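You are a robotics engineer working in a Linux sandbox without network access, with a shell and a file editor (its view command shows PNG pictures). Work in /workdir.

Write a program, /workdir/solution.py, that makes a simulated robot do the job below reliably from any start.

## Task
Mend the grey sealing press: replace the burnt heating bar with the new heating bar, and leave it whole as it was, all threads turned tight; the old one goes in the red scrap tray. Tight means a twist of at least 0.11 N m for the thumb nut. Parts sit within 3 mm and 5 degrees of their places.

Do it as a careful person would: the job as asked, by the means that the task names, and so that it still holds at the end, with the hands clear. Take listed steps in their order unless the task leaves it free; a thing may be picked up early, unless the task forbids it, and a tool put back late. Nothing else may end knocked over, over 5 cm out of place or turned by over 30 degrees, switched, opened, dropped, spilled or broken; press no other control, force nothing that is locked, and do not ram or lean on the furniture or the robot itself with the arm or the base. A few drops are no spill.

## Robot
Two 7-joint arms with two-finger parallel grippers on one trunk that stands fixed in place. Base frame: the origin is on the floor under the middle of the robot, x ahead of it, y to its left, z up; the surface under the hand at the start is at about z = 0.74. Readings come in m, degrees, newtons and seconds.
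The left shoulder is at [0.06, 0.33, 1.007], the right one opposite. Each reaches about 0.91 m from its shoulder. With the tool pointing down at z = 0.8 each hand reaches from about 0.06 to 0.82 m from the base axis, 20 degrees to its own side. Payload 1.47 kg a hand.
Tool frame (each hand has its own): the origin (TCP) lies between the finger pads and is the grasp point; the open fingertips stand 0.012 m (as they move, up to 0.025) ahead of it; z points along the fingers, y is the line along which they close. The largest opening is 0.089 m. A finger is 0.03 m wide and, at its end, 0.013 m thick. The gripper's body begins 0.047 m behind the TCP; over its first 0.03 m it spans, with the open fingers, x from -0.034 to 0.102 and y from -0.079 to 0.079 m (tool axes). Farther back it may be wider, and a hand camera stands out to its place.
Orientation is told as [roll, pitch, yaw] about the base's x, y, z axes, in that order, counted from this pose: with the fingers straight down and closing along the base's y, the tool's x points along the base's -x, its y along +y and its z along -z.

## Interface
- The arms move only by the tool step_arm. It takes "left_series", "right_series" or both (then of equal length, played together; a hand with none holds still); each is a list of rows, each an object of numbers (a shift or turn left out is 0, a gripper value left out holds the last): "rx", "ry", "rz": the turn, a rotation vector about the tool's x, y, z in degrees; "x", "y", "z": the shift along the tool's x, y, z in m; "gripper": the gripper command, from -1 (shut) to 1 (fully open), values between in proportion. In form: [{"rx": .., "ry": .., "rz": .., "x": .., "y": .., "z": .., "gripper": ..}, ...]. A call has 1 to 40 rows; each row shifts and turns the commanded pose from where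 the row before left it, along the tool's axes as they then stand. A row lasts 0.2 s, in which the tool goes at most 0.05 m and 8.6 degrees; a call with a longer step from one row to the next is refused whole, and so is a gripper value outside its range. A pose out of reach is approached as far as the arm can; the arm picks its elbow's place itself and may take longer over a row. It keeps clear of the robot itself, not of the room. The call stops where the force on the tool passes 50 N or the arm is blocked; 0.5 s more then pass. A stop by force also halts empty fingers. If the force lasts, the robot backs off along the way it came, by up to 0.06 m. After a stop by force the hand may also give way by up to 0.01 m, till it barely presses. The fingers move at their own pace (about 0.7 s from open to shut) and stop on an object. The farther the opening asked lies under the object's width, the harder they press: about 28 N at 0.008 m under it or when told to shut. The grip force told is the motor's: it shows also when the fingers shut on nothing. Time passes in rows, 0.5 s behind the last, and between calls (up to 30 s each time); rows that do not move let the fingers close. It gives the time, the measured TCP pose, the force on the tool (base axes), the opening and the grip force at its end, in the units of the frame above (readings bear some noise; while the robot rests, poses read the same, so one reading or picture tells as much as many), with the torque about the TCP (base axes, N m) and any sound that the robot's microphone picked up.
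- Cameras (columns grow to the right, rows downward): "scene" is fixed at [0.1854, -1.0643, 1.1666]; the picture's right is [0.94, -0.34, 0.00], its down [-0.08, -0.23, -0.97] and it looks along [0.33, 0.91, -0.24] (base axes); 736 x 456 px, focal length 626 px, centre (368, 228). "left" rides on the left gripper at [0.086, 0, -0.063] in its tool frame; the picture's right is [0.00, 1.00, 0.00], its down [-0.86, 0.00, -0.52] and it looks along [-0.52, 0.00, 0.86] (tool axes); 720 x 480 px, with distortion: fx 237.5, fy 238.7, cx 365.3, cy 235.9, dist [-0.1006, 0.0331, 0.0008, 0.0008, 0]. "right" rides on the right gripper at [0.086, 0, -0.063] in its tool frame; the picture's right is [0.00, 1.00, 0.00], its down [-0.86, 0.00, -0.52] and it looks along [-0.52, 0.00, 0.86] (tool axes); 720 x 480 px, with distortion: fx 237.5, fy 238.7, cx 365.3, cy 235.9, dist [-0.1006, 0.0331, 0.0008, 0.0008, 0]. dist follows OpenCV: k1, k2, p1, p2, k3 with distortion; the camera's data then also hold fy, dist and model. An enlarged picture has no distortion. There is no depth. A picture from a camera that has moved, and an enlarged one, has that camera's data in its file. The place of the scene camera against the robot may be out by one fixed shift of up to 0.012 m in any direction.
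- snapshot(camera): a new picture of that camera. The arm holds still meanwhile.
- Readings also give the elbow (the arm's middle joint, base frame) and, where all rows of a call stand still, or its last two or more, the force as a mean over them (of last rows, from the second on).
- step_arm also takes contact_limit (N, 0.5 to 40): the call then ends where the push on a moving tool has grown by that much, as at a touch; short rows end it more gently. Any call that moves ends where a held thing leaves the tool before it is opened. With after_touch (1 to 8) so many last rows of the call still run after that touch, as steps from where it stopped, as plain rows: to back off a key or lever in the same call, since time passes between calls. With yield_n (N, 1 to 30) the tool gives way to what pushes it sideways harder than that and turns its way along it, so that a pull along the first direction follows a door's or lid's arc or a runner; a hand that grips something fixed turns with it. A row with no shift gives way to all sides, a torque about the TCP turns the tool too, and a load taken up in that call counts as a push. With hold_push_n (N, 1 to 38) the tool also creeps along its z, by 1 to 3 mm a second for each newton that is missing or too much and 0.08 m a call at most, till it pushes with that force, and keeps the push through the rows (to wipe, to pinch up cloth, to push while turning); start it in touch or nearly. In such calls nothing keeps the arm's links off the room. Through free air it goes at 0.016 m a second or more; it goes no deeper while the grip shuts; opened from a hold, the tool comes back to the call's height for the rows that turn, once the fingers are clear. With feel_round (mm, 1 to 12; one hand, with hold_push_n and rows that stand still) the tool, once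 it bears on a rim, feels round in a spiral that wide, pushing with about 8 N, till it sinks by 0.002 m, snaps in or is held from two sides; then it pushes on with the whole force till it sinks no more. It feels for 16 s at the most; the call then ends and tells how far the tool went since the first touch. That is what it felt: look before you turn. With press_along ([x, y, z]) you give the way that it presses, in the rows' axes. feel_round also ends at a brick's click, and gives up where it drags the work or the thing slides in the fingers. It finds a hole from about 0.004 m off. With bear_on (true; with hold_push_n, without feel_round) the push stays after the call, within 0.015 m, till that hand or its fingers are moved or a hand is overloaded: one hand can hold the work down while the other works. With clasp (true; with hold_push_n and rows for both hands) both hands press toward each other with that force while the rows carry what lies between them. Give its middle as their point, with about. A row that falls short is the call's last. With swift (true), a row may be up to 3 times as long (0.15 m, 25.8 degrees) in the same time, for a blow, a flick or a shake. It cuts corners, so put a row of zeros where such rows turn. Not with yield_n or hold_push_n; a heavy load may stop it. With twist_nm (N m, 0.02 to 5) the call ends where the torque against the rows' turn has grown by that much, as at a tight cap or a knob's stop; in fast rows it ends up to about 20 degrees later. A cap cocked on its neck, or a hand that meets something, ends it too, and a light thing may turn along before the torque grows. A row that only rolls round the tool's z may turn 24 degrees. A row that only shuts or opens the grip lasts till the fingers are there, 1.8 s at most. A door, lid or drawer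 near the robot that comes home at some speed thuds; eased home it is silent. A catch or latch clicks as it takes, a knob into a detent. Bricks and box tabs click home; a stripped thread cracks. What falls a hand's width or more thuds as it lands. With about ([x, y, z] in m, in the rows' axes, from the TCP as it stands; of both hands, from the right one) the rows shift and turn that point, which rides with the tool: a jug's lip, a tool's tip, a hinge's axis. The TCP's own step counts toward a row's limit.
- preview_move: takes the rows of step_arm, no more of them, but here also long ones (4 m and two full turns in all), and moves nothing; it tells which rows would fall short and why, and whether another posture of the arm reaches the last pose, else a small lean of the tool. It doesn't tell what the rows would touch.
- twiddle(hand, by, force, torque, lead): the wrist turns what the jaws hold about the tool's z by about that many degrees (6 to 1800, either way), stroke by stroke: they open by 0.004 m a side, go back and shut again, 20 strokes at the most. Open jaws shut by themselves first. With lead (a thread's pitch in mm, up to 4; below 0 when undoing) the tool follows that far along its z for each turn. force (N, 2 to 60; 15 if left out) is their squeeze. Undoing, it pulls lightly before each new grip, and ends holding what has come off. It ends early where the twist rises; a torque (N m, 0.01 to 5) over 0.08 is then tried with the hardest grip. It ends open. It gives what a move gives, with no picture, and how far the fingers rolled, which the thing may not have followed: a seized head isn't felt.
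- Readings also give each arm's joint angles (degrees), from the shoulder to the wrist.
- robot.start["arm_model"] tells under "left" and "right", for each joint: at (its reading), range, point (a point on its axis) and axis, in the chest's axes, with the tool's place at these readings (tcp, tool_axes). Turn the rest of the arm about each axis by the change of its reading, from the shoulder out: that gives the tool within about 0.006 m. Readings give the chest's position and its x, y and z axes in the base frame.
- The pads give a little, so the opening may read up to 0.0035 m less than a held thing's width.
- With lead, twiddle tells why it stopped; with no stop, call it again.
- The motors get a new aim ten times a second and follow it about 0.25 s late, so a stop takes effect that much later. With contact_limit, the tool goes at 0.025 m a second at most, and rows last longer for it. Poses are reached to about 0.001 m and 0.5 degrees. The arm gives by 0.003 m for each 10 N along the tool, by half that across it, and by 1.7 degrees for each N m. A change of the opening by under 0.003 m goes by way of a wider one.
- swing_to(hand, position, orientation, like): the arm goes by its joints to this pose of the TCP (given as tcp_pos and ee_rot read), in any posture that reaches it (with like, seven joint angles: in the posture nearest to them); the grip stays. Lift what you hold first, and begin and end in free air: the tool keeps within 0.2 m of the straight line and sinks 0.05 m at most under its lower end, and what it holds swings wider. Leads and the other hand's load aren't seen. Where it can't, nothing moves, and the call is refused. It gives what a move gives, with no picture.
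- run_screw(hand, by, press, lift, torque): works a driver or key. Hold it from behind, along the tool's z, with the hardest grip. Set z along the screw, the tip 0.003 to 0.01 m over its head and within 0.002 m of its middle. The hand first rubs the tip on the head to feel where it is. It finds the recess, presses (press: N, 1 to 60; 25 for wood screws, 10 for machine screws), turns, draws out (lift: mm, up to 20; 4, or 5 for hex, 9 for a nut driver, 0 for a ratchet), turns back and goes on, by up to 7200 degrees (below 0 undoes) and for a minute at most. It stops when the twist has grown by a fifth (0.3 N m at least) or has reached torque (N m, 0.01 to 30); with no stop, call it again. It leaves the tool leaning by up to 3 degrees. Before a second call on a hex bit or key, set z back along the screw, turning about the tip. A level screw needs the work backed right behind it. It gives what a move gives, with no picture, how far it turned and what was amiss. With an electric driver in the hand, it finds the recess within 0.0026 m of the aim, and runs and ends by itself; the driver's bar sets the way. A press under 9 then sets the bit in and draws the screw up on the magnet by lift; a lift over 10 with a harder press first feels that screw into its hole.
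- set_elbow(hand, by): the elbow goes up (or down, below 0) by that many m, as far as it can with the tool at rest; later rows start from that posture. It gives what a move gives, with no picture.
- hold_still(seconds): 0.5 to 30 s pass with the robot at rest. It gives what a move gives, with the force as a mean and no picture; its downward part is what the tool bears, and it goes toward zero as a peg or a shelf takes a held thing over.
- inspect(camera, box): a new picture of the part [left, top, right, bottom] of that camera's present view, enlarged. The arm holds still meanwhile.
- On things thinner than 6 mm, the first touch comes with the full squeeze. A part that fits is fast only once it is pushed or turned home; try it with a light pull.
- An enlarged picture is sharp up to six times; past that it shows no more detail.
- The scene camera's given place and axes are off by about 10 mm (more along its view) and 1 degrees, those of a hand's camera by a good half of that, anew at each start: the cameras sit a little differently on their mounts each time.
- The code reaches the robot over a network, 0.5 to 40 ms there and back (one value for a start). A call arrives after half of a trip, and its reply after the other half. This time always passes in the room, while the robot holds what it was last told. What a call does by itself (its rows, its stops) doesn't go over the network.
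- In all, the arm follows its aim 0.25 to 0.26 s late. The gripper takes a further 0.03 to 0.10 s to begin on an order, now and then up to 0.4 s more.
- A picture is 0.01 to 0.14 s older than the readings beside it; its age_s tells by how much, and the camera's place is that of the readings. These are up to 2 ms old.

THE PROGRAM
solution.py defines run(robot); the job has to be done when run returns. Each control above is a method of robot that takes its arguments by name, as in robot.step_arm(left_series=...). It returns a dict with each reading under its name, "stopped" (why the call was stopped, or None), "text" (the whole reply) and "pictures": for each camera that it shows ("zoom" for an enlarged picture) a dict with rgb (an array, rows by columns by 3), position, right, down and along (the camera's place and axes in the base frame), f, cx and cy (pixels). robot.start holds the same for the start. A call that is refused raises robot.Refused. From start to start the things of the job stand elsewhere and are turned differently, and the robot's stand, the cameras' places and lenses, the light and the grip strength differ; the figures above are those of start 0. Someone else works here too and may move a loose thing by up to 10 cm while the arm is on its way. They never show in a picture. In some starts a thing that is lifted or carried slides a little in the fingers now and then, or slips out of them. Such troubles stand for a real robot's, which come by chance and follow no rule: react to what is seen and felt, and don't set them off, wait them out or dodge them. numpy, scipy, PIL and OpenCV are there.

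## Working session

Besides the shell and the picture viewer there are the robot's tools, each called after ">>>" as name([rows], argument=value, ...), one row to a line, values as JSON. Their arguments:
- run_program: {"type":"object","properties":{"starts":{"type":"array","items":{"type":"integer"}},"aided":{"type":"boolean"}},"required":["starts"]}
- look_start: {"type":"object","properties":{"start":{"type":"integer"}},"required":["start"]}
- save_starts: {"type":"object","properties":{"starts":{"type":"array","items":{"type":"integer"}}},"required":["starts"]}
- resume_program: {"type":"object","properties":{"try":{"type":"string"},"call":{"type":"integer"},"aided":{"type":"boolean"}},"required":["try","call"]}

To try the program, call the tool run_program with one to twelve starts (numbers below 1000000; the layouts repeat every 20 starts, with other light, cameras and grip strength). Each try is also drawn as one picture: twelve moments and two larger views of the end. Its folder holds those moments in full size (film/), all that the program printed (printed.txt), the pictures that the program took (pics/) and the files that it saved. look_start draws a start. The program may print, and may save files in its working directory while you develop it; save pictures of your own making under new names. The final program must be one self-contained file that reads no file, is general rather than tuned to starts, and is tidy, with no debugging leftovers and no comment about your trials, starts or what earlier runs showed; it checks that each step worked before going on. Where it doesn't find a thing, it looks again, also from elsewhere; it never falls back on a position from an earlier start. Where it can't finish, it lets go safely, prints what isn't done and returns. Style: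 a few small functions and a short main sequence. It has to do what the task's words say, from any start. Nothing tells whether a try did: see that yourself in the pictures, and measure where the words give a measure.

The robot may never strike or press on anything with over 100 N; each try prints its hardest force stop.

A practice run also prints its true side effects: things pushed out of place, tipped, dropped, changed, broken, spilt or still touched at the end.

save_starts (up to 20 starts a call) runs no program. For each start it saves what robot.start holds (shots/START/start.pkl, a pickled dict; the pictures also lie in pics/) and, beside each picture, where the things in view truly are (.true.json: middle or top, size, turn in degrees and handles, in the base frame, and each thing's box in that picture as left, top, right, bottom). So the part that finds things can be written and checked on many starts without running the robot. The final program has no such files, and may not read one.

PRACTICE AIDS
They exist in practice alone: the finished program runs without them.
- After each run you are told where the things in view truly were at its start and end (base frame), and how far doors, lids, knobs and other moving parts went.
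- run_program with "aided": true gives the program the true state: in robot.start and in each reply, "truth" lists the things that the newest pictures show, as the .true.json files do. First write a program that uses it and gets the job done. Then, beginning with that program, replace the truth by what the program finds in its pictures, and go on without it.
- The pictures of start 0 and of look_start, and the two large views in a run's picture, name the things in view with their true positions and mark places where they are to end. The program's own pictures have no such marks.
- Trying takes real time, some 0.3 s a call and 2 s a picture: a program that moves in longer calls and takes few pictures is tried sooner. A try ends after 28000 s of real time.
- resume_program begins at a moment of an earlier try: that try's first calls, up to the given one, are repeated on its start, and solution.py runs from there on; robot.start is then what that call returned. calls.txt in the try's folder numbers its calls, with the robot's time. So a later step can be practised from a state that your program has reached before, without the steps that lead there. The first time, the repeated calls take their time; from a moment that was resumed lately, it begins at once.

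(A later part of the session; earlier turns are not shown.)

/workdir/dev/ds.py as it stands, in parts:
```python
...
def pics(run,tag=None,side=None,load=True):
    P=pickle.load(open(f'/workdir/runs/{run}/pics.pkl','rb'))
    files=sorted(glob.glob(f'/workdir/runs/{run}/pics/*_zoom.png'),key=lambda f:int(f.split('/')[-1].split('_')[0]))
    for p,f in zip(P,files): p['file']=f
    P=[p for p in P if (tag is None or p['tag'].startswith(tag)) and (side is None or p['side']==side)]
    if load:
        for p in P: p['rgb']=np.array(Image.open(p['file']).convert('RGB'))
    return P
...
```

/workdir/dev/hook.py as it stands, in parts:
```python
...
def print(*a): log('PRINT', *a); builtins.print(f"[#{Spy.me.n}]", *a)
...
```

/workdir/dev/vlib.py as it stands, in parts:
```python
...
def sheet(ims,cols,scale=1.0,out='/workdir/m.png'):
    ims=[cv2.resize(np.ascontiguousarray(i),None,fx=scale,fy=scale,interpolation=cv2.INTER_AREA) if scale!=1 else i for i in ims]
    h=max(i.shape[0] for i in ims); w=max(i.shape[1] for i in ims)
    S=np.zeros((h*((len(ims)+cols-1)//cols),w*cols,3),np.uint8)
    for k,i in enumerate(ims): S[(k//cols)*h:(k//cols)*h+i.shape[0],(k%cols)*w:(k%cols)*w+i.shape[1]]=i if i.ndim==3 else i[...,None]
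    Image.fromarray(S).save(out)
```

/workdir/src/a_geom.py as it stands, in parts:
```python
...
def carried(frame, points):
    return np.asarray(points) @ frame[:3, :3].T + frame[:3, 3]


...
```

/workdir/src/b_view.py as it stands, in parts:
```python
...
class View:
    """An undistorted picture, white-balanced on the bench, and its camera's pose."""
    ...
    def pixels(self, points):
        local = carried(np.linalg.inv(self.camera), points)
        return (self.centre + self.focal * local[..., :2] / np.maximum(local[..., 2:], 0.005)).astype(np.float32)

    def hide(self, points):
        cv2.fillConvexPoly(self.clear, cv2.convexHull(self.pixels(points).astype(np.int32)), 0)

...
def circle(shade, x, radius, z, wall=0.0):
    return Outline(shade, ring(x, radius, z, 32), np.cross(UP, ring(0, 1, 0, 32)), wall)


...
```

```bash
cd /workdir && cat src/c_parts.py src/d_hand.py
```

```text
# ---------------------------------------------------------------- the parts

@dataclass(eq=False)
class Shape:
    """A part's looks and measures, in a frame at the middle of its underside whose x runs along it."""
    outlines: list  # edges to fit in close pictures
    marks: list  # a shade, points that have it and points that don't: to find the part in wide pictures
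    sights: list  # x and radius of what the close pictures take in
    extent: tuple  # back, front, half width, height
    period: int  # it looks the same after a turn by so many degrees
    width: float = 0.0  # between the fingers
    grip: float = 0.03  # the TCP's height when it is grasped
    play: float = 0.0  # on its seat

    def box(self):
        back, front, half_width, height = self.extent
        return lattice((back, front), (-half_width, half_width), (0, height))

    def turns(self):
        return [pose(yaw=yaw) for yaw in range(0, 360, self.period)]


@dataclass(eq=False)
class Part:
    name: str
    shape: Shape
    levels: tuple  # the heights at which it may lie
    frame: np.ndarray = None  # where it was last seen


def spot(x, radius, margin, z):
    return "brass", ring(x, radius, z, 6), ring(x, radius + margin, z, 10)


def strip(shade, back, front, y, z):
    xs = np.linspace(back + 0.005, front - 0.005, 7)
    beside = lattice(xs, (-y - 0.008, y + 0.008), [z]), lattice((back - 0.008, front + 0.008), np.linspace(-y, y, 5), [z])
    return shade, lattice(xs, (0.005 - y, y - 0.005), [z]), np.vstack(beside)


BODY = 0.792  # the top of the press's body, whose frame lies there, with x toward the forks
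PIN, STUD, FORK = 0.082, 0.116, 0.17  # along the press
NUT_TIGHT, NUT_LOOSE, ARM_SEAT = 0.003, 0.008, 0.012  # above the body

ARM = Shape([sides("black", -0.138, -0.07, 0.018, 0.039), ends("black", (-0.147, 0.043), (-0.0565, 0.033), 0.011)],
            [strip("black", -0.147, -0.057, 0.018, 0.04),
             ("green", lattice(np.linspace(-0.03, 0.12, 8), (-0.006, 0.006), [0.033]), ring(-0.2, 0.02, 0.033, 8))],
            [(-0.1, 0.055)], (-0.15, 0.185, 0.019, 0.045), 360, width=0.031, grip=0.034)
COVER = Shape([sides("cloth", -0.098, 0.098, 0.0118, 0.012), ends("cloth", (-0.103, 0.012), (0.103, 0.012), 0.009)],
              [strip("cloth", -0.103, 0.103, 0.012, 0.012)],
              [(-0.085, 0.035), (0.085, 0.035)], (-0.129, 0.129, 0.013, 0.012), 180, width=0.0253, grip=0.0275, play=0.0015)
NEW_BAR, OLD_BAR = (
    Shape([circle("brass", x, 0.005, 0.009) for x in (-PIN, PIN)],
          [("brass", ring(x, 0.003, 0.009, 6), lattice(np.linspace(0.6 * x, 0.88 * x, 4), [0], [0.009])) for x in (-PIN, PIN)]
          + [strip(shade, -0.07, 0.07, 0.008, 0.009)],
          [(-PIN, 0.02), (PIN, 0.02)], (-0.092, 0.092, 0.007, 0.009), 180, width=0.0139, grip=0.027, play=0.001)
    for shade in ("pale", "dim"))
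NUT = Shape([circle("brass", 0, 0.0115, 0.016, wall=0.011)], [spot(0, 0.006, 0.016, 0.012)],
            [(0, 0.025)], (-0.012, 0.012, 0.012, 0.016), 3, width=0.0225, grip=0.0315)
TRAY = Shape([sides("red", -0.11, 0.11, 0.0425, 0.022, 0.02), ends("red", (-0.1225, 0.022), (0.1225, 0.022), 0.03, 0.02)],
             [strip("red", -0.125, 0.125, 0.046, 0.015)], [(-0.085, 0.07), (0.085, 0.07)], (-0.123, 0.123, 0.043, 0.022), 180)
PINS = Shape([circle("brass", x, 0.002, 0.006, wall=0.006) for x in (-PIN, PIN)],
             [spot(x, 0.001, 0.007, 0.003) for x in (-PIN, PIN)], NEW_BAR.sights, NEW_BAR.extent, 180)
NUTS = Shape([circle("brass", x, 0.0115, NUT_TIGHT + 0.016, wall=0.011) for x in (-STUD, STUD)],
             [spot(x, 0.006, 0.016, NUT_TIGHT + 0.012) for x in (-STUD, STUD)],
             [(-STUD, 0.025), (STUD, 0.025)], COVER.extent, 180)
PRESS_EXTENT = lattice((-0.15, 0.19), (-0.046, 0.046), [0])


# ---------------------------------------------------------------- the hands

class Trouble(Exception):
    """A step did not work."""


OPEN = 0.089
REACH = 0.705  # from the shoulder, level, at the height of travel
TRAVEL = 0.90  # the TCP's height at which the fingers clear everything on the bench
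TOOL_AXES = np.array([-1, 1, -1, -1, 1, -1])  # a hand's frame here has z up and x the way its camera looks
MOUNT = rigid([-0.086, 0, 0.063], Rotation.from_matrix([[0, 0.8559, 0.5172], [1, 0, 0], [0, 0.5172, -0.8559]]).as_matrix())
WIDE_BOX, FINGER_BOXES = (120, 0, 600, 320), ((20, 260, 350, 480), (380, 260, 710, 480))
FINGER_EDGES = np.array([  # the silhouette of one open finger, as its camera sees it
    [(-16.41, 51.11, 2.45), (-15.96, 51.36, -9.05)], [(-8.83, 57.82, 26.06), (-8.15, 58.2, 8.06)],
    [(-15.63, 51.18, -10.12), (-15.57, 46.99, -10.18)], [(-10.99, 44.56, -10.9), (10.99, 44.32, -10.43)],
    [(13.86, 44.34, -6.0), (13.85, 44.33, 22.0)], [(-8.9, 70.98, 41.74), (-9.04, 64.12, 35.11)]]) / 1000
FINGERS = [lines("black", FINGER_EDGES), lines("black", FINGER_EDGES[:, ::-1] * [1, -1, 1])]


class Hand:
    def __init__(self, robot, side):
        self.robot, self.side, self.sign = robot, side, 1 if side == "left" else -1
        self.shoulder = np.array([0.06, 0.33 * self.sign])
        self.lens = robot.start["pictures"][side]
        self.mount, self.tint = MOUNT, None
        self.part, self.held = None, None  # what it holds, and that part's frame in the hand's
        self.read(robot.start)
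        self.aim = self.pose

    def read(self, reply):
        position, angles, self.force, self.width = (
            np.array(reply[f"{self.side}_{name}"]) for name in ("tcp_pos", "ee_rot", "contact_force", "gripper_width"))
        self.pose = rigid(position, Rotation.from_euler("xyz", angles, degrees=True).as_matrix())

    def play(self, steps, **options):
        """Play steps (shift and rotation vector each); returns why they were stopped, if they were."""
        rows = [dict(zip(("x", "y", "z", "rx", "ry", "rz"), (np.r_[s[:3], np.degrees(s[3:])] * TOOL_AXES).tolist()))
                for s in steps]
        reply = self.robot.step_arm(**{f"{self.side}_series": rows}, **options)
        self.read(reply)
        for step in steps:
            self.aim = self.aim @ nudge(step)
        if reply["stopped"] or "hold_push_n" in options:
            self.aim = self.pose
        if self.part and not self.grips(self.part):
            lost, self.part = self.part, None
            raise Trouble(f"the {lost.name} slipped out of the {self.side} hand")
        return reply["stopped"]

    def grip(self, width):
        self.read(self.robot.step_arm(**{f"{self.side}_series": [{"gripper": 2 * width / OPEN - 1}]}))

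    def grips(self, part):
        return abs(self.width - part.shape.width) < 0.004

    def rest(self):
        self.read(self.robot.hold_still(seconds=0.5))

    def slide(self, target, pace=0.04, turn=8.0, **options):
        """Go straight to a pose, by pace (m) and turn (degrees) a row; returns why it was stopped, if it was."""
        way = between(self.aim, target)
        count = int(max(np.linalg.norm(way[:3]) / pace, np.degrees(np.linalg.norm(way[3:])) / turn)) + 1
        path = [self.aim @ nudge(way * i / count) for i in range(count + 1)]
        steps = [between(a, b) for a, b in zip(path, path[1:])]
        for first in range(0, count, 40):
            if stopped := self.play(steps[first:first + 40], **options):
                return stopped
        return None

    def go(self, target, pace=0.04, **options):
        stopped = self.slide(target, pace, **options)
        if stopped or np.linalg.norm(between(self.pose, target)[:3]) > 0.008:
            self.aim = self.pose
            raise Trouble(f"the {self.side} hand fell short: {stopped or 'out of reach'}")
        self.aim = self.aim @ nudge(0.2 * between(self.aim, self.pose))

    def settle(self, target, within=0.0005):
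        """Go to a pose nearby, and take out what the joints' friction leaves."""
        for _ in range(6):
            self.go(target, 0.01)
            miss = between(self.pose, target)
            if max(np.abs(miss[:3]).max(), 0.1 * abs(miss[5])) < within:
                break
            self.aim = self.aim @ nudge(0.5 * between(self.aim, self.pose))

    def wind(self, frame):
        """A yaw, counted the way in which this wrist can turn far."""
        return (self.sign * yaw_of(frame) + 30) % 360 - 30

    def reach(self, frame):
        return np.linalg.norm(frame[:2, 3] - self.shoulder)

    def nearest(self, frame):
        """A pose, drawn toward the shoulder as far as it is out of reach."""
        return pose(*unit(self.shoulder - frame[:2, 3]) * max(0, self.reach(frame) - REACH)) @ frame

    def strain(self, frame):
        return self.reach(frame) + abs(self.wind(frame) - 80) / 4000

    def rise(self):
        if self.aim[2, 3] < TRAVEL - 0.005:
            self.go(pose(z=TRAVEL - self.aim[2, 3]) @ self.aim, 0.02)

    def travel(self, target):
        """Rise, cross over to above a pose, and make wide turns well short of what stands behind the press."""
        self.rise()
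        target = pose(z=max(0, TRAVEL - target[2, 3])) @ target
        turn_from, turn_to = (np.array([min(end[0, 3], 0.5), *end[1:3, 3], self.wind(end)]) for end in (self.aim, target))
        turn = abs(turn_to[3] - turn_from[3])
        stations = np.linspace(turn_from, turn_to, 2 + int(turn / 150)) if turn > 30 else []
        for station in [pose(x, y, z, self.sign * wind) for x, y, z, wind in stations] + [target]:
            if np.linalg.norm(between(self.aim, station)) > 0.005:
                self.go(station)

    def withdraw(self):
        self.travel(pose(0.36, 0.45 * self.sign, 1.06, 60 * self.sign))

    def picture(self, box):
        picture = self.robot.inspect(camera=self.side, box=[int(side) for side in box])["pictures"]["zoom"]
        axes = Rotation.from_matrix(np.column_stack([picture[name] for name in ("right", "down", "along")]))
        self.pose = rigid(self.pose[:3, 3], axes.as_matrix() @ MOUNT[:3, :3].T)
        return picture

    def calibrate(self, station):
        """Find how the camera sits on the hand from its open fingers, seen against two backgrounds."""
        pictures = [self.picture(box) for box in FINGER_BOXES]
        self.travel(station)
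        self.rest()
        self.tint = bench_colour(self.picture(WIDE_BOX)["rgb"])
        views = [View(picture, MOUNT, self.tint) for picture in pictures + [self.picture(box) for box in FINGER_BOXES]]
        fingers = pose()
        for reach in (0.012, 0.002):
            fingers = fit(FINGERS, views, fingers, [0.01] * 3 + [2] * 3, reach)
        if agreement(FINGERS, fingers, views) < 0.7:
            raise Trouble(f"the {self.side} camera does not make out its fingers")
        self.mount = np.linalg.inv(fingers) @ MOUNT

    def view(self, box):
        """An enlarged picture of a box of the camera's view, with what the gripper hides marked."""
        view = View(self.picture(box), self.pose @ self.mount, self.tint)
        pad, tip = self.width / 2, 0.027 - 22 * (self.width / 2) ** 2.36
        blocks = [lattice((-0.034, 0.1), (-0.06, 0.06), (0.047, 0.06))]
        for side in (-1, 1):
            blocks.append(lattice((-0.016, 0.016), (side * pad, side * (pad + 0.011)), (-tip, 0.047)))
            blocks.append(lattice((-0.016, 0.016), (side * (pad + 0.005), side * (pad + 0.03)), (0.037 - tip, 0.047)))
        for block in blocks:
            view.hide(carried(self.pose, block))
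        return view

    def close_views(self, shape, frame):
        """Enlarged views of a part's telling places."""
        self.rest()
        views = []
        for along, radius in shape.sights:
            x, y, depth = carried(np.linalg.inv(self.pose @ self.mount) @ frame, [along, 0, shape.extent[3]])
            spread = (x * x + y * y) / depth ** 2
            scale = self.lens["f"] * (1 + self.lens["dist"][0] * spread + self.lens["dist"][1] * spread ** 2) / depth
            half = np.clip(scale * radius * np.sqrt(1 + spread), 40, 240) * np.array([1.5, 1])
            middle = np.clip([self.lens["cx"] + scale * x, self.lens["cy"] + scale * y], half, [720, 480] - half)
            views.append(self.view([*(middle - half), *(middle + half)]))
        return views
```

```bash
cd /workdir && cat src/e_job.py; cat dev/hook.py
```

```text
# ---------------------------------------------------------------- finding things

STATIONS = ((0.52, 0.2, 1.08), (0.47, 0.12, 1.02), (0.58, 0.26, 1.04))  # of the left hand; the right one mirrors it
LOOSE, FLAT, IN_FINGERS = (0.01, 0.01, 0.003, 1, 1, 5), (0.01, 0.01, 0, 0, 0, 5), (0.004, 0.0005, 0.002, 0.3, 3, 0.5)


class Bench:
    """The two hands, and what is known of the things before them."""

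    def __init__(self, robot):
        self.hands = [Hand(robot, side) for side in ("left", "right")]
        self.press = Part("press", NUTS, (BODY,))
        self.arm = Part("press arm", ARM, (BODY + ARM_SEAT, TABLE))
        self.nuts = [Part("thumb nut", NUT, (TABLE, BODY + NUT_LOOSE)) for _ in range(2)]
        self.cover = Part("cloth cover", COVER, (TABLE, BODY))
        self.new_bar = Part("new heating bar", NEW_BAR, (TABLE + 0.012, TABLE, BODY))
        self.old_bar = Part("burnt heating bar", OLD_BAR, (TABLE + 0.002, BODY))
        self.tray = Part("scrap tray", TRAY, (TABLE,))
        self.views = {}

    def station(self, hand, number):
        x, y, z = STATIONS[number]
        return pose(x, y * hand.sign, z)

    def survey(self, number):
        """Wide views from both hands, kept until they are found to be out of date."""
        if number not in self.views:
            for hand in sorted(self.hands, key=lambda hand: hand.pose[2, 3]):
                hand.travel(self.station(hand, number))
                hand.rest()
            self.views[number] = [hand.view(WIDE_BOX) for hand in self.hands]
        return self.views[number]

    def make_way(self, hand):
        for other in self.hands:
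            if other is not hand:
                other.withdraw()


def odds(bench, part, z, barred):
    """A chart that favours places near a part's last one, and rules out those where it can't be."""
    chart = -sum(distances(frame[:, 3]) < 0.015 for frame in barred if abs(frame[2, 3] - z) < 0.007)
    if z >= BODY and part is not bench.press and bench.press.frame is not None:
        chart = chart - (distances(bench.press.frame[:, 3]) > 0.16)
    return chart if part.frame is None else chart - 0.4 * distances(part.frame[:, 3])


def sightings(bench, part):
    """Where the wide views show something like a part, the likeliest place first, from one station after another."""
    for number in range(len(STATIONS)):
        barred = [nut.frame for nut in bench.nuts if part.shape is NUT and nut is not part]
        for _ in range(2):
            found = [search(part.shape, bench.survey(number), z, odds(bench, part, z, barred)) for z in part.levels]
            score, frame = max(found, key=lambda pair: pair[0])
            if score < 0.15:
                break
            if part.frame is not None:
                frame = min((frame @ turn for turn in part.shape.turns()), key=lambda f: abs(between(part.frame, f)[5]))
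            yield frame
            barred.append(frame)
    raise Trouble(f"the {part.name} is not to be found")


def grasp_for(hands, shape, *frames):
    """The hand that gets at a part most easily at all of these frames, and its pose for the first of them."""
    def grasps(hand, frame):
        return sorted((frame @ turn @ pose(z=shape.grip) for turn in shape.turns()), key=hand.strain)

    hand = min(hands, key=lambda hand: max(hand.strain(grasps(hand, frame)[0]) for frame in frames))
    return hand, grasps(hand, frames[0])[0]


def inspect(bench, hand, part, guess):
    """Look closely where a part is thought to be, from one side and, with an empty hand, from above."""
    grasp = grasp_for([hand], part.shape, guess)[1]
    above = hand.nearest(pose(*grasp[:2, 3], TRAVEL, yaw_of(grasp)) @ pose(part.shape.sights[0][0] + 0.056))
    aside = min((above @ pose(y=side * (0.11 if hand.part else 0.06)) for side in (-1, 1)), key=hand.reach)
    bench.make_way(hand)
    views = []
    for viewpoint in [aside] if hand.part else [aside, above]:
        hand.travel(viewpoint)
        views += hand.close_views(part.shape, guess)
    for view in views if hand.part else []:
        view.hide(carried(hand.pose @ hand.held, hand.part.shape.box()))
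    frame = fit(part.shape.outlines, views, guess, FLAT if hand.part or part is bench.press else LOOSE, 0.005)
    return frame if agreement(part.shape.outlines, frame, views) > 0.35 else None


def locate(bench, part, hands, *goals):
    """Find a part where it was last seen, or else anywhere; returns the hand that found it."""
    bench.views.clear()
    for guess in itertools.chain([part.frame], sightings(bench, part)):
        hand = grasp_for(hands, part.shape, guess, *goals)[0]
        if (frame := inspect(bench, hand, part, guess)) is not None:
            if part is not bench.press or misfit(part.shape, frame, part.frame) > part.shape.play:
                part.frame = frame
            return hand


def misfit(shape, frame, goal):
    """How far the ends of a part are from where they should be."""
    ends = lattice(shape.extent[:2], [0], [0])
    return min(np.linalg.norm(carried(frame @ turn, ends) - carried(goal, ends), axis=1).max() for turn in shape.turns())


def plan_parking(bench):
    """Choose places on bare table for the parts that come off; returns their frames."""
    views = bench.survey(0)
    grey, wood = bare_table(views)
    yellow = np.median(chart_of("brass", views, TABLE), axis=0) * (GRID[0, :, 1] > 0)
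    allowed = GRID[..., 1] < GRID[0, yellow.argmax(), 1] - 0.09  # the yellow line ends the bay
    allowed &= distances(carried(bench.press.frame, [FORK, 0, 0])) > 0.13
    taken = [carried(bench.press.frame, PRESS_EXTENT), carried(bench.tray.frame, TRAY.box()),
             carried(bench.new_bar.frame, NEW_BAR.box() * [1, 3.5, 1])]
    places = {}
    for part, start in ((bench.cover, 0), (bench.arm, 0), (bench.nuts[0], -STUD), (bench.nuts[1], STUD)):
        free = np.uint8(grey | wood) if part is bench.arm else cv2.dilate(np.uint8(grey), np.ones((7, 7)))
        for outline in taken:
            cv2.fillConvexPoly(free, cv2.convexHull(((outline - GRID[0, 0])[:, 1::-1] / CELL).astype(np.int32)), 0)
        places[part] = parking_place(bench, part, bench.press.frame @ pose(start), free, allowed)
        taken.append(carried(places[part], part.shape.box()))
    return places


def parking_place(bench, part, start, free, allowed):
    """The nearest frame where a part and the fingers round it have room."""
    back, front, half_width, _ = part.shape.extent
    room = cv2.distanceTransform(np.pad(free, 1), cv2.DIST_L2, 5)[1:-1, 1:-1] * CELL - half_width
    spine = lattice(np.linspace(back + half_width, front - half_width, 9), [0], [0])
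    hands = [hand for hand in bench.hands if hand.reach(start) < REACH]
    allowed = allowed & np.any([distances(hand.shoulder) < REACH - 0.02 for hand in hands], axis=0)
    cost = distances(start[:, 3]) + 8 * np.maximum(GRID[..., 0] - 0.62, 0)

    def score(turn):
        spare = np.minimum(np.min(shifted(room, carried(turn @ pose(yaw=yaw_of(start)), spine)), axis=0), room - 0.024)
        return np.where(allowed & (spare > 0), 15 * np.minimum(spare, 0.025) - cost, -np.inf)

    value, frame = best_frame(((yaw_of(start) + yaw, score(pose(yaw=yaw)) - abs(yaw) / 2000) for yaw in range(-110, 111, 5)), TABLE)
    if value == -np.inf:
        raise Trouble(f"there is no room to lay the {part.name} down")
    return frame


# ---------------------------------------------------------------- handling things

STROKE, STROKE_RISE = 130, 0.00029  # degrees, and what the thread gives for them
NUT_GRIP = BODY + 0.0395  # the TCP's height at a nut on its stud: the fingertips just clear the cover


def reach_down(hand, grasp, opening):
    hand.travel(grasp)
    hand.grip(opening)
    hand.go(pose(z=0.025) @ grasp, 0.01, contact_limit=10)
    hand.settle(pose(z=0.025) @ grasp)
    if hand.slide(grasp, 0.004, contact_limit=6):
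        if hand.pose[2, 3] > grasp[2, 3] + 0.003:
            raise Trouble("the fingers met something on their way down")
        grasp = pose(z=hand.pose[2, 3] + 0.001 - grasp[2, 3]) @ grasp
    hand.settle(grasp)


def let_go(hand):
    hand.part = None
    if hand.width < OPEN - 0.005:
        hand.grip(min(OPEN, max(hand.width + 0.014, 0.03)))
    hand.rise()
    hand.grip(OPEN)


def stroke_ends(hand, nut):
    """The hand's poses at a nut on its stud, turned fully clockwise and fully anticlockwise."""
    return [pose(*nut.frame[:2, 3], NUT_GRIP, 75 * hand.sign + way * STROKE / 2) for way in (-1, 1)]


def grip_nut(hand, nut, at):
    if hand.width < 0.028:
        hand.grip(0.031)
    hand.go(at, turn=19)
    hand.grip(0)
    if not hand.grips(nut):
        raise Trouble("the fingers missed the thumb nut")


def comes_free(hand):
    """Pull lightly on what is gripped."""
    here, height = hand.aim, hand.pose[2, 3]
    hand.play([np.r_[0.002 * UP, 0, 0, 0]] * 2 + [np.zeros(6)] * 3)
    if hand.force[2] > -2.5 and hand.pose[2, 3] > height + 0.002:
        return True
    hand.settle(here)
    return False


def unscrew(hand, nut):
    """Turn a nut till it is off its thread, and keep hold of it."""
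    start, end = stroke_ends(hand, nut)
    reach_down(hand, start, 0.035)
    for count in range(30):
        grip_nut(hand, nut, start)
        hand.go(end, turn=15)
        if nut.frame[2, 3] + (count + 3) * STROKE_RISE > BODY + NUT_LOOSE and comes_free(hand):
            return
    raise Trouble("the thumb nut does not come off")


def screw_down(bench, nut):
    """Run a nut down its stud, tighten it, and check that it bears the twist and sits low."""
    hand = locate(bench, nut, bench.hands)
    end, start = stroke_ends(hand, nut)
    reach_down(hand, start, 0.035)
    for count in range(30):
        grip_nut(hand, nut, start)
        if hand.slide(end, turn=12, twist_nm=0.12, **({"hold_push_n": 3} if count < 3 else {})):
            break
    for _ in range(4):
        grip_nut(hand, nut, start)
        tight = hand.slide(start @ pose(yaw=-60), turn=2, twist_nm=0.19) and abs(np.degrees(between(start, hand.pose)[5])) < 20
        if tight:
            break
    let_go(hand)
    locate(bench, nut, [hand])
    if not tight or nut.frame[2, 3] > BODY + NUT_TIGHT + 0.002:
        raise Trouble("the thumb nut is not tight")


def pick(bench, part, goal):
    """Find a part, take it with a hand that also reaches the goal, and lift it; returns that hand."""
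    hand = locate(bench, part, bench.hands, goal)
    grasp = grasp_for([hand], part.shape, part.frame)[1]
    if part.shape is NUT and min(apart(part.frame, bench.press.frame @ pose(x)) for x in (-STUD, STUD)) < 0.005:
        unscrew(hand, part)
        part.frame = pose(*part.frame[:2, 3], BODY + NUT_LOOSE)
        held = pose(z=-NUT.grip)
    else:
        reach_down(hand, grasp, part.shape.width + 0.02)
        hand.grip(0)
        if not hand.grips(part):
            raise Trouble(f"the fingers missed the {part.name}")
        held = pose(z=-part.shape.grip)
    hand.part, hand.held = part, held
    hand.go(pose(z=0.025) @ hand.aim, 0.003, contact_limit=14)
    hand.rise()
    return hand


def put(hand, goal, seated):
    """Lower the held part to a frame, by sight and then by touch, and let go of it there."""
    shape = hand.part.shape
    goal = grasp_for([hand], shape, goal)[1] @ pose(z=-shape.grip)
    clear = pose(z=0.032 if shape is ARM else 0.02)
    hand.travel(goal @ np.linalg.inv(hand.held))
    hand.go(clear @ goal @ np.linalg.inv(hand.held), 0.01, contact_limit=6)
    views = hand.close_views(shape, hand.pose @ hand.held)
    frame = fit(shape.outlines, views, hand.pose @ hand.held, IN_FINGERS, 0.005)
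    if agreement(shape.outlines, frame, views) > 0.2:
        hand.held = np.linalg.inv(hand.pose) @ frame
    target = goal @ np.linalg.inv(hand.held)
    hand.settle(clear @ target)
    hand.slide(pose(z=-0.006) @ target, 0.002, contact_limit=4)
    if seated and hand.pose[2, 3] > target[2, 3] + 0.002:
        hand.play([np.zeros(6)] * 3, hold_push_n=4, feel_round=4)
    if hand.pose[2, 3] > target[2, 3] + (0.003 if seated else 0.006):
        raise Trouble(f"the {hand.part.name} does not go down into its place")
    hand.part.frame = hand.pose @ hand.held
    let_go(hand)


def move(bench, part, support, place):
    """Bring a part to a place, given in the frame of a support or (without one) in the base frame, and check it."""
    def goal():
        return support.frame @ place if support else place

    hand = next((hand for hand in bench.hands if hand.part is part), None) or pick(bench, part, goal())
    if support:
        locate(bench, support, [hand])
    put(hand, goal(), seated=support is bench.press)
    locate(bench, part, [hand])
    if misfit(part.shape, part.frame, goal()) > (0.0025 if support is bench.press else 0.02):
        raise Trouble(f"the {part.name} is not in its place")


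# ---------------------------------------------------------------- the job

def persist(step, bench, *arguments):
    """Do a step, starting it afresh where it goes wrong."""
    for attempts_left in range(4, -1, -1):
        try:
            return step(bench, *arguments)
        except Trouble as trouble:
            if not attempts_left:
                raise
            print(f"{trouble}; trying again")
            for hand in bench.hands:
                hand.rise() if hand.part else let_go(hand)


def look_round(bench):
    """Calibrate the cameras, find the press, the new bar and the tray, and plan where to lay parts down."""
    for hand in bench.hands:
        hand.calibrate(bench.station(hand, 0))
    bench.arm.frame = next(sightings(bench, bench.arm))
    bench.press.frame = pose(*bench.arm.frame[:2, 3], BODY, yaw_of(bench.arm.frame))
    for part in (bench.new_bar, bench.tray):
        part.frame = next(sightings(bench, part))
    return plan_parking(bench)


def find_press(bench, shape):
    bench.press.shape = shape
    locate(bench, bench.press, bench.hands)


def mend(bench):
    press = bench.press
    parking = persist(look_round, bench)
    persist(move, bench, bench.arm, None, parking[bench.arm])
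    persist(find_press, bench, NUTS)
    for nut, x in zip(bench.nuts, (-STUD, STUD)):
        nut.frame = press.frame @ pose(x, 0, NUT_TIGHT)
    for nut in bench.nuts:
        persist(move, bench, nut, None, parking[nut])
    bench.cover.frame = bench.old_bar.frame = press.frame
    persist(move, bench, bench.cover, None, parking[bench.cover])
    persist(move, bench, bench.old_bar, bench.tray, pose(z=0.004))
    press.shape = PINS
    persist(move, bench, bench.new_bar, press, pose())
    press.shape = NEW_BAR
    persist(move, bench, bench.cover, press, pose())
    press.shape = COVER
    for nut, x in zip(bench.nuts, (-STUD, STUD)):
        persist(move, bench, nut, press, pose(x, 0, NUT_LOOSE))
        persist(screw_down, bench, nut)
    press.shape = NUTS
    persist(move, bench, bench.arm, press, pose(z=ARM_SEAT))


def run(robot):
    bench = Bench(robot)
    try:
        mend(bench)
        print("The press is mended.")
    except (Trouble, robot.Refused) as trouble:
        print(f"The press is not mended: {trouble}")
    for hand in bench.hands:
        hand.withdraw()


# ---- dev hook
import pickle, builtins, traceback
_log = open('log.txt', 'w')
def log(*a): builtins.print(*a, file=_log, flush=True)
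def print(*a): log('PRINT', *a); builtins.print(f"[#{Spy.me.n}]", *a)
np.set_printoptions(precision=4, suppress=True, linewidth=200)
class Spy:
    def __init__(s, robot): Spy.me = s; s.robot, s.start, s.Refused, s.n, s.pics, s.last, s.tag, s.truth, s.fits = robot, robot.start, robot.Refused, 0, [], robot.start, '', {}, []
    def __getattr__(s, name):
        def call(**k):
            s.n += 1; r = getattr(s.robot, name)(**k)
            if 'time_s' in r: s.last = r
            if r.get('truth'): s.truth = r['truth']
            if name == 'inspect':
                r['pictures']['zoom']['idx'] = len(s.pics); pic = dict(r['pictures']['zoom']); pic.pop('rgb'); side = k['camera']
                s.pics.append(dict(pic, n=s.n, tag=s.tag, side=side, box=k['box'], p=s.last.get(side + '_tcp_pos'), rot=s.last.get(side + '_ee_rot'), w=s.last.get(side + '_gripper_width'), truth=r.get('truth')))
            elif name == 'step_arm':
                side = 'left' if 'left_series' in k else 'right'; g = lambda n: np.array(r[side + '_' + n]); rows = k[side + '_series']
                opt = {a: b for a, b in k.items() if 'series' not in a}
                extra = [l[:160] for l in r['text'].split('\n') if not l.startswith(('left_', 'right_', 'chest', 'time', 'stopped')) and 'joints allow' not in l]
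                log(f"  #{s.n} t={r['time_s']} {side[0]} {len(rows)}{' g' if 'gripper' in rows[0] else ''} {opt or ''} p={g('tcp_pos')} r={g('ee_rot')} F={g('contact_force')} Tz={g('torque')[2]} w={g('gripper_width')} {'STOP ' + r['stopped'][:90] if r['stopped'] else ''} {extra or ''}")
            return r
        return call
def _fmt(f): return f"{(f[:3, 3] * 1000).round(1)} {Rotation.from_matrix(f[:3, :3]).as_euler('xyz', degrees=True).round(1)}"
_view_init = View.__init__
def _vi(self, picture, camera, tint): _view_init(self, picture, camera, tint); self.idx, self.tint, self.hidden = picture['idx'], tint, []
View.__init__ = _vi
_hide = View.hide
def _hd(self, points): _hide(self, points); self.hidden.append(points)
View.hide = _hd
_fit = fit
def fit(outlines, views, start, freedom, reach):
    frame = _fit(outlines, views, start, freedom, reach); s = Spy.me
    name = next((k for k, v in globals().items() if isinstance(v, Shape) and v.outlines is outlines), 'FINGERS')
    want = dict(ARM='cloth cover|press arm', COVER='cloth cover', NEW_BAR='new heating bar', OLD_BAR='burnt heating bar', NUT='thumb nut', TRAY='red scrap tray', PINS='grey press body', NUTS='thumb nut').get(name, '').split('|')
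    tr = [t for t in s.truth if t['name'] in want and 'centre' in t]
    log(f"FIT {len(s.fits)} {name} {'hand' if freedom is IN_FINGERS else 'flat' if freedom is FLAT else 'loose'} {_fmt(frame)} moved {(between(start, frame)[:3] * 1000).round(1)} agree {[round(float(agreement([o], frame, views)), 2) for o in outlines]}", [(t['centre'], t['yaw'], t['tilt']) for t in tr])
    s.fits.append(dict(name=name, start=start, frame=frame, freedom=freedom, n=s.n, views=[(v.idx, v.camera, v.tint, v.hidden) for v in views], truth=s.truth))
    return frame
_search = search
def search(shape, views, z, bias):
    r = _search(shape, views, z, bias); log('SEARCH', next(k for k, v in globals().items() if v is shape), '%.2f' % r[0], _fmt(r[1]), [v.idx for v in views]); return r
def _wrap(name):
    f = globals()[name]
    def g(*a, **k):
        log(f"STEP {name} #{Spy.me.n} t={Spy.me.last['time_s']}", [x.name if isinstance(x, Part) else x.side if isinstance(x, Hand) else _fmt(x) for x in a if isinstance(x, (Part, Hand, np.ndarray))])
        return f(*a, **k)
    globals()[name] = g
for _n in ('move', 'put', 'unscrew', 'screw_down'): _wrap(_n)
_run = run
def run(robot):
    s = Spy(robot)
    try: _run(s)
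    except Exception: log(traceback.format_exc()); raise
    finally: pickle.dump(s.pics, open('pics.pkl', 'wb')); pickle.dump(s.fits, open('fits.pkl', 'wb'))
```

```bash
cd /workdir && ls runs | tail -20; cat dev/ds.py; cat dev/ed.py; grep -n -v '^  #' runs/016_start0/log.txt | cut -c1-260 | head -50
```

```text
014_start5
014_start6
015_start0
015_start1
015_start10
015_start11
015_start2
015_start3
015_start4
015_start5
015_start6
015_start7
015_start8
015_start9
016_start0
016_start1
016_start12
016_start14
016_start3
016_start6
import sys, pickle, glob, numpy as np, cv2
from PIL import Image
sys.path.insert(0,'/workdir/dev')
from vlib import sheet
for f in sorted(glob.glob('/workdir/src/[a-e]_*.py')): exec(compile(open(f).read(),f,'exec'))
np.set_printoptions(precision=4, suppress=True, linewidth=200)
def pics(run,tag=None,side=None,load=True):
    P=pickle.load(open(f'/workdir/runs/{run}/pics.pkl','rb'))
    files=sorted(glob.glob(f'/workdir/runs/{run}/pics/*_zoom.png'),key=lambda f:int(f.split('/')[-1].split('_')[0]))
    for p,f in zip(P,files): p['file']=f
    P=[p for p in P if (tag is None or p['tag'].startswith(tag)) and (side is None or p['side']==side)]
    if load:
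        for p in P: p['rgb']=np.array(Image.open(p['file']).convert('RGB'))
    return P
def handpose(p):
    axes=Rotation.from_matrix(np.column_stack([p[n] for n in ('right','down','along')])).as_matrix()@MOUNT[:3,:3].T
    return rigid(p['p'],axes)
def sub(f,a,b):
    f='/workdir/src/'+f; s=open(f).read(); assert s.count(a)==1,(f,a,s.count(a)); open(f,'w').write(s.replace(a,b))
2:FIT 0 FINGERS loose [ 4.3  3.9 -4.3] [ 0.3  0.1 -0.2] moved [ 4.3  3.9 -4.3] agree [0.95, 0.97] []
3:FIT 1 FINGERS loose [ 4.3  3.9 -4.3] [ 0.3  0.1 -0.2] moved [ 0. -0. -0.] agree [0.95, 0.97] []
5:FIT 2 FINGERS loose [ 6.   4.2 -4.6] [-0.1 -0.2  0.3] moved [ 6.   4.2 -4.6] agree [0.99, 0.98] []
6:FIT 3 FINGERS loose [ 6.   4.2 -4.6] [-0.1 -0.2  0.3] moved [-0. -0.  0.] agree [0.99, 0.98] []
7:SEARCH ARM 0.78 [626.  48. 804.] [ 0.  0. 96.] [10, 11]
8:SEARCH ARM 0.48 [ 376. -488.  740.] [  0.   0. 159.] [10, 11]
9:SEARCH NEW_BAR 0.61 [484.  18. 752.] [  0.   0. 102.] [10, 11]
10:SEARCH NEW_BAR 0.32 [486.  20. 740.] [  0.   0. 102.] [10, 11]
11:SEARCH NEW_BAR 0.17 [682. 120. 792.] [  0.   0. 162.] [10, 11]
12:SEARCH TRAY 0.78 [ 566. -228.  740.] [  0.   0. 177.] [10, 11]
13:STEP move #18 t=8.3 ['press arm', '[ 606. -414.  740.] [  0.   0. 171.]']
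21:FIT 4 ARM loose [623.6  48.8 817.6] [ 0.8 -3.3 98.8] moved [ 1.1  2.3 13.6] agree [0.38, 0.98] [([0.626, 0.049, 0.798], -82.0, 0), ([0.624, 0.064, 0.827], -82.0, 0)]
41:STEP put #48 t=50.0 ['right', '[ 606. -414.  740.] [  0.   0. 171.]']
46:FIT 5 ARM hand [ 601.9 -413.2  767. ] [  0.2  -2.5 171. ] moved [ 4.   0.3 -3.2] agree [1.0, 1.0] [([0.626, 0.049, 0.798], -82.0, 0), ([0.591, -0.411, 0.778], -9.0, 3)]
52:PRINT the press arm does not go down into its place; trying again
55:STEP move #61 t=69.1 ['press arm', '[ 606. -414.  740.] [  0.   0. 171.]']
56:STEP put #61 t=69.1 ['right', '[ 606. -414.  740.] [  0.   0. 171.]']
59:FIT 6 ARM hand [ 606.4 -414.1  767.9] [  0.2   0.5 171.1] moved [-0.3 -0.1 -2.8] agree [1.0, 1.0] [([0.626, 0.049, 0.798], -82.0, 0), ([0.595, -0.412, 0.782], -9.0, 4)]
62:PRINT the press arm does not go down into its place; trying again
65:STEP move #69 t=81.4 ['press arm', '[ 606. -414.  740.] [  0.   0. 171.]']
66:STEP put #69 t=81.4 ['right', '[ 606. -414.  740.] [  0.   0. 171.]']
69:FIT 7 ARM hand [ 607.5 -413.7  770.2] [ -0.2   0.6 171.1] moved [-0.2 -0.1 -3. ] agree [1.0, 1.0] [([0.626, 0.049, 0.798], -82.0, 0), ([0.596, -0.412, 0.787], -9.0, 3)]
82:FIT 8 ARM loose [ 608.5 -416.4  753.8] [  0.1  -2.6 170.9] moved [-3.1  0.3  8.6] agree [0.46, 0.97] [([0.626, 0.049, 0.798], -82.0, 0), ([0.594, -0.414, 0.762], -9.0, 0)]
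83:PRINT the press arm is not in its place; trying again
86:STEP move #91 t=105.0 ['press arm', '[ 606. -414.  740.] [  0.   0. 171.]']
89:FIT 9 ARM loose [ 607.9 -416.   756.3] [  0.2  -4.5 170.7] moved [ 0.8 -0.3  2.5] agree [0.5, 0.99] [([0.626, 0.049, 0.798], -82.0, 0), ([0.594, -0.414, 0.762], -9.0, 0)]
102:STEP put #109 t=125.9 ['right', '[ 606. -414.  740.] [  0.   0. 171.]']
105:FIT 10 ARM hand [ 601.1 -413.5  769.4] [ -0.2  -3.2 170.8] moved [ 4.2  0.2 -3. ] agree [0.97, 1.0] [([0.626, 0.049, 0.798], -82.0, 0), ([0.591, -0.411, 0.777], -9.0, 4)]
113:PRINT the press arm does not go down into its place; trying again
116:STEP move #122 t=140.9 ['press arm', '[ 606. -414.  740.] [  0.   0. 171.]']
117:STEP put #122 t=140.9 ['right', '[ 606. -414.  740.] [  0.   0. 171.]']
119:FIT 11 ARM hand [ 607.6 -415.9  770.5] [  0.1   0.3 170.6] moved [ 0.   0.  -2.2] agree [0.91, 1.0] [([0.626, 0.049, 0.798], -82.0, 0), ([0.596, -0.414, 0.78], -9.0, 6)]
123:PRINT The press is not mended: the press arm does not go down into its place
```

```bash
cd /workdir && sed -n '/STEP move/,/PRINT/p' runs/016_start0/log.txt | cut -c1-250 | head -50
```

```text
STEP move #18 t=8.3 ['press arm', '[ 606. -414.  740.] [  0.   0. 171.]']
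  #19 t=16.1 l 1  p=[0.4993 0.2019 1.0823] r=[ 0.  -0.1  0.1] F=[-0.2 -0.3 -0.4] Tz=-0.01 w=0.0888  
  #20 t=18.2 l 8  p=[0.3607 0.4486 1.0583] r=[-0.1  0.3 60. ] F=[ 0.6 -0.4 -0.3] Tz=0.0 w=0.0888  
  #21 t=18.9 r 1  p=[ 0.501  -0.1982  1.0803] r=[ 0.  -0.1  0.1] F=[ 0.2  0.1 -0.1] Tz=-0.02 w=0.0887  
  #22 t=22.9 r 17  p=[ 0.5002 -0.1019  0.9897] r=[   0.     0.1 -132.3] F=[ 0.4  0.3 -0.4] Tz=-0.01 w=0.0887  
  #23 t=26.8 r 17  p=[ 0.4991 -0.0032  0.8992] r=[-0.1  0.2 95.9] F=[-0.6 -0.1  0.5] Tz=0.0 w=0.0887  
  #24 t=27.7 r 2  p=[ 0.5711 -0.0033  0.8979] r=[ 0.   0.2 96.1] F=[-0.5  0.2  0.2] Tz=0.02 w=0.0887  
  #27 t=29.8 r 2  p=[0.6313 0.0022 0.8993] r=[ 0.   0.2 96.1] F=[ 0.8 -0.2 -0.4] Tz=0.01 w=0.0887  
FIT 4 ARM loose [623.6  48.8 817.6] [ 0.8 -3.3 98.8] moved [ 1.1  2.3 13.6] agree [0.38, 0.98] [([0.626, 0.049, 0.798], -82.0, 0), ([0.624, 0.064, 0.827], -82.0, 0)]
  #30 t=31.8 r 2  p=[0.6254 0.0487 0.8983] r=[ 0.7 -3.1 98.7] F=[0.  0.9 1.2] Tz=-0.02 w=0.0887  
  #31 t=32.9 r 1 g  p=[0.625  0.049  0.8976] r=[ 0.7 -3.2 98.8] F=[ 0.1  0.8 -0.4] Tz=-0.02 w=0.051  
  #32 t=34.4 r 3 {'contact_limit': 10} p=[0.6235 0.0472 0.8758] r=[ 0.8 -3.2 98.8] F=[-0.5  0.1 -0.8] Tz=0.0 w=0.051  
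  #33 t=35.1 r 1  p=[0.6237 0.0473 0.8768] r=[ 0.7 -3.2 98.8] F=[ 0.4  0.4 -0.6] Tz=-0.03 w=0.051  
  #34 t=35.9 r 1  p=[0.6237 0.0473 0.8767] r=[ 0.7 -3.2 98.8] F=[ 0.1  0.  -0.1] Tz=0.0 w=0.051  
  #35 t=36.6 r 1  p=[0.6249 0.0471 0.8765] r=[ 1.2 -3.5 98.8] F=[0.1 0.2 0.5] Tz=-0.02 w=0.051  
  #36 t=37.3 r 1  p=[0.6241 0.0467 0.8775] r=[ 0.7 -3.2 98.8] F=[ 0.9 -0.1  0.3] Tz=-0.02 w=0.051  
  #37 t=38.1 r 1  p=[0.6254 0.047  0.8762] r=[ 0.8 -3.2 98.7] F=[-0.3 -0.2 -0.8] Tz=-0.02 w=0.051  
  #38 t=38.8 r 1  p=[0.6238 0.0476 0.8775] r=[ 0.7 -3.2 98.8] F=[0.  0.  0.1] Tz=0.0 w=0.051  
  #39 t=40.7 r 7 {'contact_limit': 6} p=[0.6237 0.0467 0.8521] r=[ 0.6 -3.6 98.8] F=[-0.4 -0.3 -0.4] Tz=0.02 w=0.051  
  #40 t=41.5 r 1  p=[0.6244 0.046  0.8518] r=[ 0.6 -3.6 98.8] F=[-0.4  0.3  0.3] Tz=-0.01 w=0.051  
  #41 t=42.2 r 1  p=[0.6244 0.046  0.8519] r=[ 0.6 -3.6 98.8] F=[-0.1 -0.3 -0.1] Tz=0.03 w=0.051  
  #42 t=42.9 r 1  p=[0.6243 0.0461 0.8511] r=[ 1.2 -3.4 98.7] F=[0.7 0.9 0.6] Tz=0.0 w=0.051  
  #43 t=43.6 r 1  p=[0.6243 0.0474 0.8522] r=[ 0.8 -3.2 98.7] F=[-0.3  0.6  0.2] Tz=0.02 w=0.051  
  #44 t=44.4 r 1  p=[0.625  0.0458 0.8512] r=[ 0.8 -3.2 99.2] F=[-1.2 -0.6 -0.5] Tz=0.04 w=0.051  
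  #45 t=45.1 r 1  p=[0.6246 0.0477 0.8523] r=[ 0.8 -3.2 98.7] F=[-0.1  0.   0. ] Tz=0.0 w=0.051  
  #46 t=46.7 r 1 g  p=[0.625  0.0472 0.8521] r=[ 0.8 -3.2 98.6] F=[-0.5  0.4  0.1] Tz=-0.04 w=0.0311  
  #47 t=49.1 r 9 {'contact_limit': 14} p=[0.6239 0.0493 0.8762] r=[ 0.7 -3.2 98.7] F=[ 0.3  0.5 -2.6] Tz=0.01 w=0.0311  
  #48 t=50.0 r 2  p=[0.6248 0.0488 0.8993] r=[ 0.7 -3.2 98.7] F=[ 0.1 -0.1 -2.1] Tz=-0.01 w=0.0311  
STEP put #48 t=50.0 ['right', '[ 606. -414.  740.] [  0.   0. 171.]']
  #49 t=51.5 r 4  p=[0.4993 0.0468 0.9001] r=[ 0.1  0.  98.8] F=[-0.1  0.9 -2.2] Tz=0.01 w=0.0311  
  #50 t=54.4 r 12  p=[ 0.499  -0.413   0.8994] r=[ -0.2   0.1 170.8] F=[-0.7  0.  -2.6] Tz=0.03 w=0.0311  
  #51 t=55.6 r 3  p=[ 0.6064 -0.4159  0.9001] r=[  0.2  -0.1 171.1] F=[ 0.  -0.6 -2.2] Tz=-0.01 w=0.0311  
  #52 t=59.9 r 10 {'contact_limit': 6} p=[ 0.606  -0.4133  0.8044] r=[  0.2  -0.1 171.1] F=[ 0.5  0.2 -2.4] Tz=0.01 w=0.0311  
FIT 5 ARM hand [ 601.9 -413.2  767. ] [  0.2  -2.5 171. ] moved [ 4.   0.3 -3.2] agree [1.0, 1.0] [([0.626, 0.049, 0.798], -82.0, 0), ([0.591, -0.411, 0.778], -9.0, 3)]
  #55 t=61.8 r 1  p=[ 0.6088 -0.4131  0.8078] r=[  0.1   2.1 171.1] F=[-1.  -0.6 -2.7] Tz=0.03 w=0.0311  
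  #56 t=62.5 r 1  p=[ 0.6097 -0.413   0.8096] r=[  0.2   2.6 171.1] F=[-0.3 -1.2 -2.6] Tz=-0.03 w=0.0311  
  #57 t=63.2 r 1  p=[ 0.6079 -0.4148  0.8096] r=[  0.2   2.6 171.1] F=[-0.1 -0.5 -2.2] Tz=0.0 w=0.0311  
  #58 t=64.0 r 1  p=[ 0.6083 -0.4135  0.8098] r=[  0.2   2.6 171.2] F=[ 0.6  0.2 -2.2] Tz=-0.02 w=0.0311  
  #59 t=66.6 r 20 {'contact_limit': 4} p=[ 0.6082 -0.4135  0.7946] r=[ -0.3   2.5 171.1] F=[-0.6  0.3 -2.1] Tz=0.03 w=0.0308 STOP stopped in row 11 (right hand): the force on the tool changed by as much as was asked; the 
PRINT the press arm does not go down into its place; trying again
STEP move #61 t=69.1 ['press arm', '[ 606. -414.  740.] [  0.   0. 171.]']
STEP put #61 t=69.1 ['right', '[ 606. -414.  740.] [  0.   0. 171.]']
  #62 t=69.8 r 1  p=[ 0.6099 -0.4143  0.9002] r=[  0.2   2.5 171.1] F=[ 0.4 -0.5 -2.2] Tz=0.03 w=0.0308  
  #63 t=74.0 r 10 {'contact_limit': 6} p=[ 0.6086 -0.4141  0.808 ] r=[  0.2   2.5 171.2] F=[ 0.6  0.3 -2.1] Tz=0.03 w=0.0308  
FIT 6 ARM hand [ 606.4 -414.1  767.9] [  0.2   0.5 171.1] moved [-0.3 -0.1 -2.8] agree [1.0, 1.0] [([0.626, 0.049, 0.798], -82.0, 0), ([0.595, -0.412, 0.782], -9.0, 4)]
  #66 t=75.8 r 1  p=[ 0.6085 -0.4143  0.8117] r=[  0.1   1.9 171.1] F=[ 0.4  0.  -3.1] Tz=0.03 w=0.0308  
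  #67 t=79.0 r 19 {'contact_limit': 4} p=[ 0.6078 -0.4144  0.7909] r=[  0.2   1.6 171.1] F=[-0.2  0.2 -1.9] Tz=-0.02 w=0.0308 STOP stopped in row 13 (right hand): the force on the tool changed by as much as was asked; the 
PRINT the press arm does not go down into its place; trying again
STEP move #69 t=81.4 ['press arm', '[ 606. -414.  740.] [  0.   0. 171.]']
STEP put #69 t=81.4 ['right', '[ 606. -414.  740.] [  0.   0. 171.]']
```

```bash
cd /workdir && cat dev/vlib.py | head -60; cat > dev/show.py <<'EOF'
from ds import *
def load(run):
    F=pickle.load(open(f'/workdir/runs/{run}/fits.pkl','rb')); P=pics(run,load=False); return F,P
def mkviews(f,P):
    V=[]
    for idx,cam,tint,hid in f['views']:
        p=dict(P[idx]); p['rgb']=np.array(Image.open(p['file']).convert('RGB'))
        v=View(p,cam,tint); v.raw=p['rgb']; v.idx=idx
        for h in hid: v.hide(h)
        V.append(v)
    return V
def draw(v,outlines,frame,col=(0,255,0),gain=None):
    im=np.clip(v.rgb*140,0,255).astype(np.uint8).copy()
    im[v.clear<0.5]=(im[v.clear<0.5]*0.6+np.array([0,0,60])).astype(np.uint8)
    for o in outlines:
        pts=carried(frame,o.points); tg=o.tangents@frame[:3,:3].T
        facing=np.sum(np.cross(tg,frame[:3,2])*(v.eye-pts),axis=1)>0
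        pts=pts-np.outer(facing*o.wall,frame[:3,2])
        for q in v.pixels(pts): 
            if np.all(np.abs(q)<5000): cv2.circle(im,(int(round(q[0])),int(round(q[1]))),2,col,-1)
    return im
if __name__=='__main__':
    ims=[]
    for a in sys.argv[1:]:
        run,ids=a.split(':'); F,P=load(run)
        for i in ids.split(','):
            f=F[int(i)]; V=mkviews(f,P); sh=globals()[f['name']]
            for v in V: ims.append(draw(v,sh.outlines if hasattr(sh,'outlines') else sh,f['frame']))
    sheet(ims)
EOF
cd dev && python show.py 016_start0:4,5,8 && python -c "
from PIL import Image; print(Image.open('/workdir/m.png').size)"
```

```text
import numpy as np, cv2, pickle, json, glob
from PIL import Image
np.set_printoptions(precision=4, suppress=True, linewidth=160)
def loadpic(path):
    d=json.load(open(path[:-4]+'.json')); d={k:(np.array(v) if isinstance(v,list) else v) for k,v in d.items()}
    d['rgb']=np.array(Image.open(path).convert('RGB')); return d
def project(pic,P):
    d=np.asarray(P)-pic['position']; z=d@pic['along']; zz=np.maximum(z,1e-6); x=d@pic['right']/zz; y=d@pic['down']/zz
    ok=z>0.01
    if 'dist' in pic:
        k1,k2,p1,p2,k3=pic['dist']; r2=x*x+y*y; k=1+k1*r2+k2*r2*r2; ok=ok&(r2<5)
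        x,y=x*k+2*p1*x*y+p2*(r2+2*x*x), y*k+p1*(r2+2*y*y)+2*p2*x*y
    return np.stack([np.where(ok,pic['cx']+pic['f']*x,-1e4),np.where(ok,pic['cy']+pic.get('fy',pic['f'])*y,-1e4)],-1)
def ortho(pic,z,x0,x1,y0,y1,res):
    xs=np.arange(x1,x0,-res); ys=np.arange(y1,y0,-res)
    X,Y=np.meshgrid(xs,ys,indexing='ij'); uv=project(pic,np.stack([X,Y,np.full_like(X,z)],-1)).astype(np.float32)
    return cv2.remap(pic['rgb'],uv[...,0],uv[...,1],cv2.INTER_LINEAR)
def meta(run):
    M=pickle.load(open(f'/workdir/runs/{run}/meta.pkl','rb'))
    for m in M: m['rgb']=cv2.imdecode(np.frombuffer(m.pop('png'),np.uint8),1)
    return M
def sheet(ims,cols,scale=1.0,out='/workdir/m.png'):
    ims=[cv2.resize(np.ascontiguousarray(i),None,fx=scale,fy=scale,interpolation=cv2.INTER_AREA) if scale!=1 else i for i in ims]
    h=max(i.shape[0] for i in ims); w=max(i.shape[1] for i in ims)
    S=np.zeros((h*((len(ims)+cols-1)//cols),w*cols,3),np.uint8)
    for k,i in enumerate(ims): S[(k//cols)*h:(k//cols)*h+i.shape[0],(k%cols)*w:(k%cols)*w+i.shape[1]]=i if i.ndim==3 else i[...,None]
    Image.fromarray(S).save(out)Traceback (most recent call last):
  File "/workdir/dev/show.py", line 29, in <module>
    sheet(ims)
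    ~~~~~^^^^^
TypeError: sheet() missing 1 required positional argument: 'cols'
```

```bash
cd /workdir/dev && sed -i 's/    sheet(ims)/    sheet(ims,3 if len(ims)>4 else 2,0.7)/' show.py && python show.py 016_start0:4,5,8 && python -c "
from PIL import Image; print(Image.open('/workdir/m.png').size)"
```

```text
(1512, 674)
```

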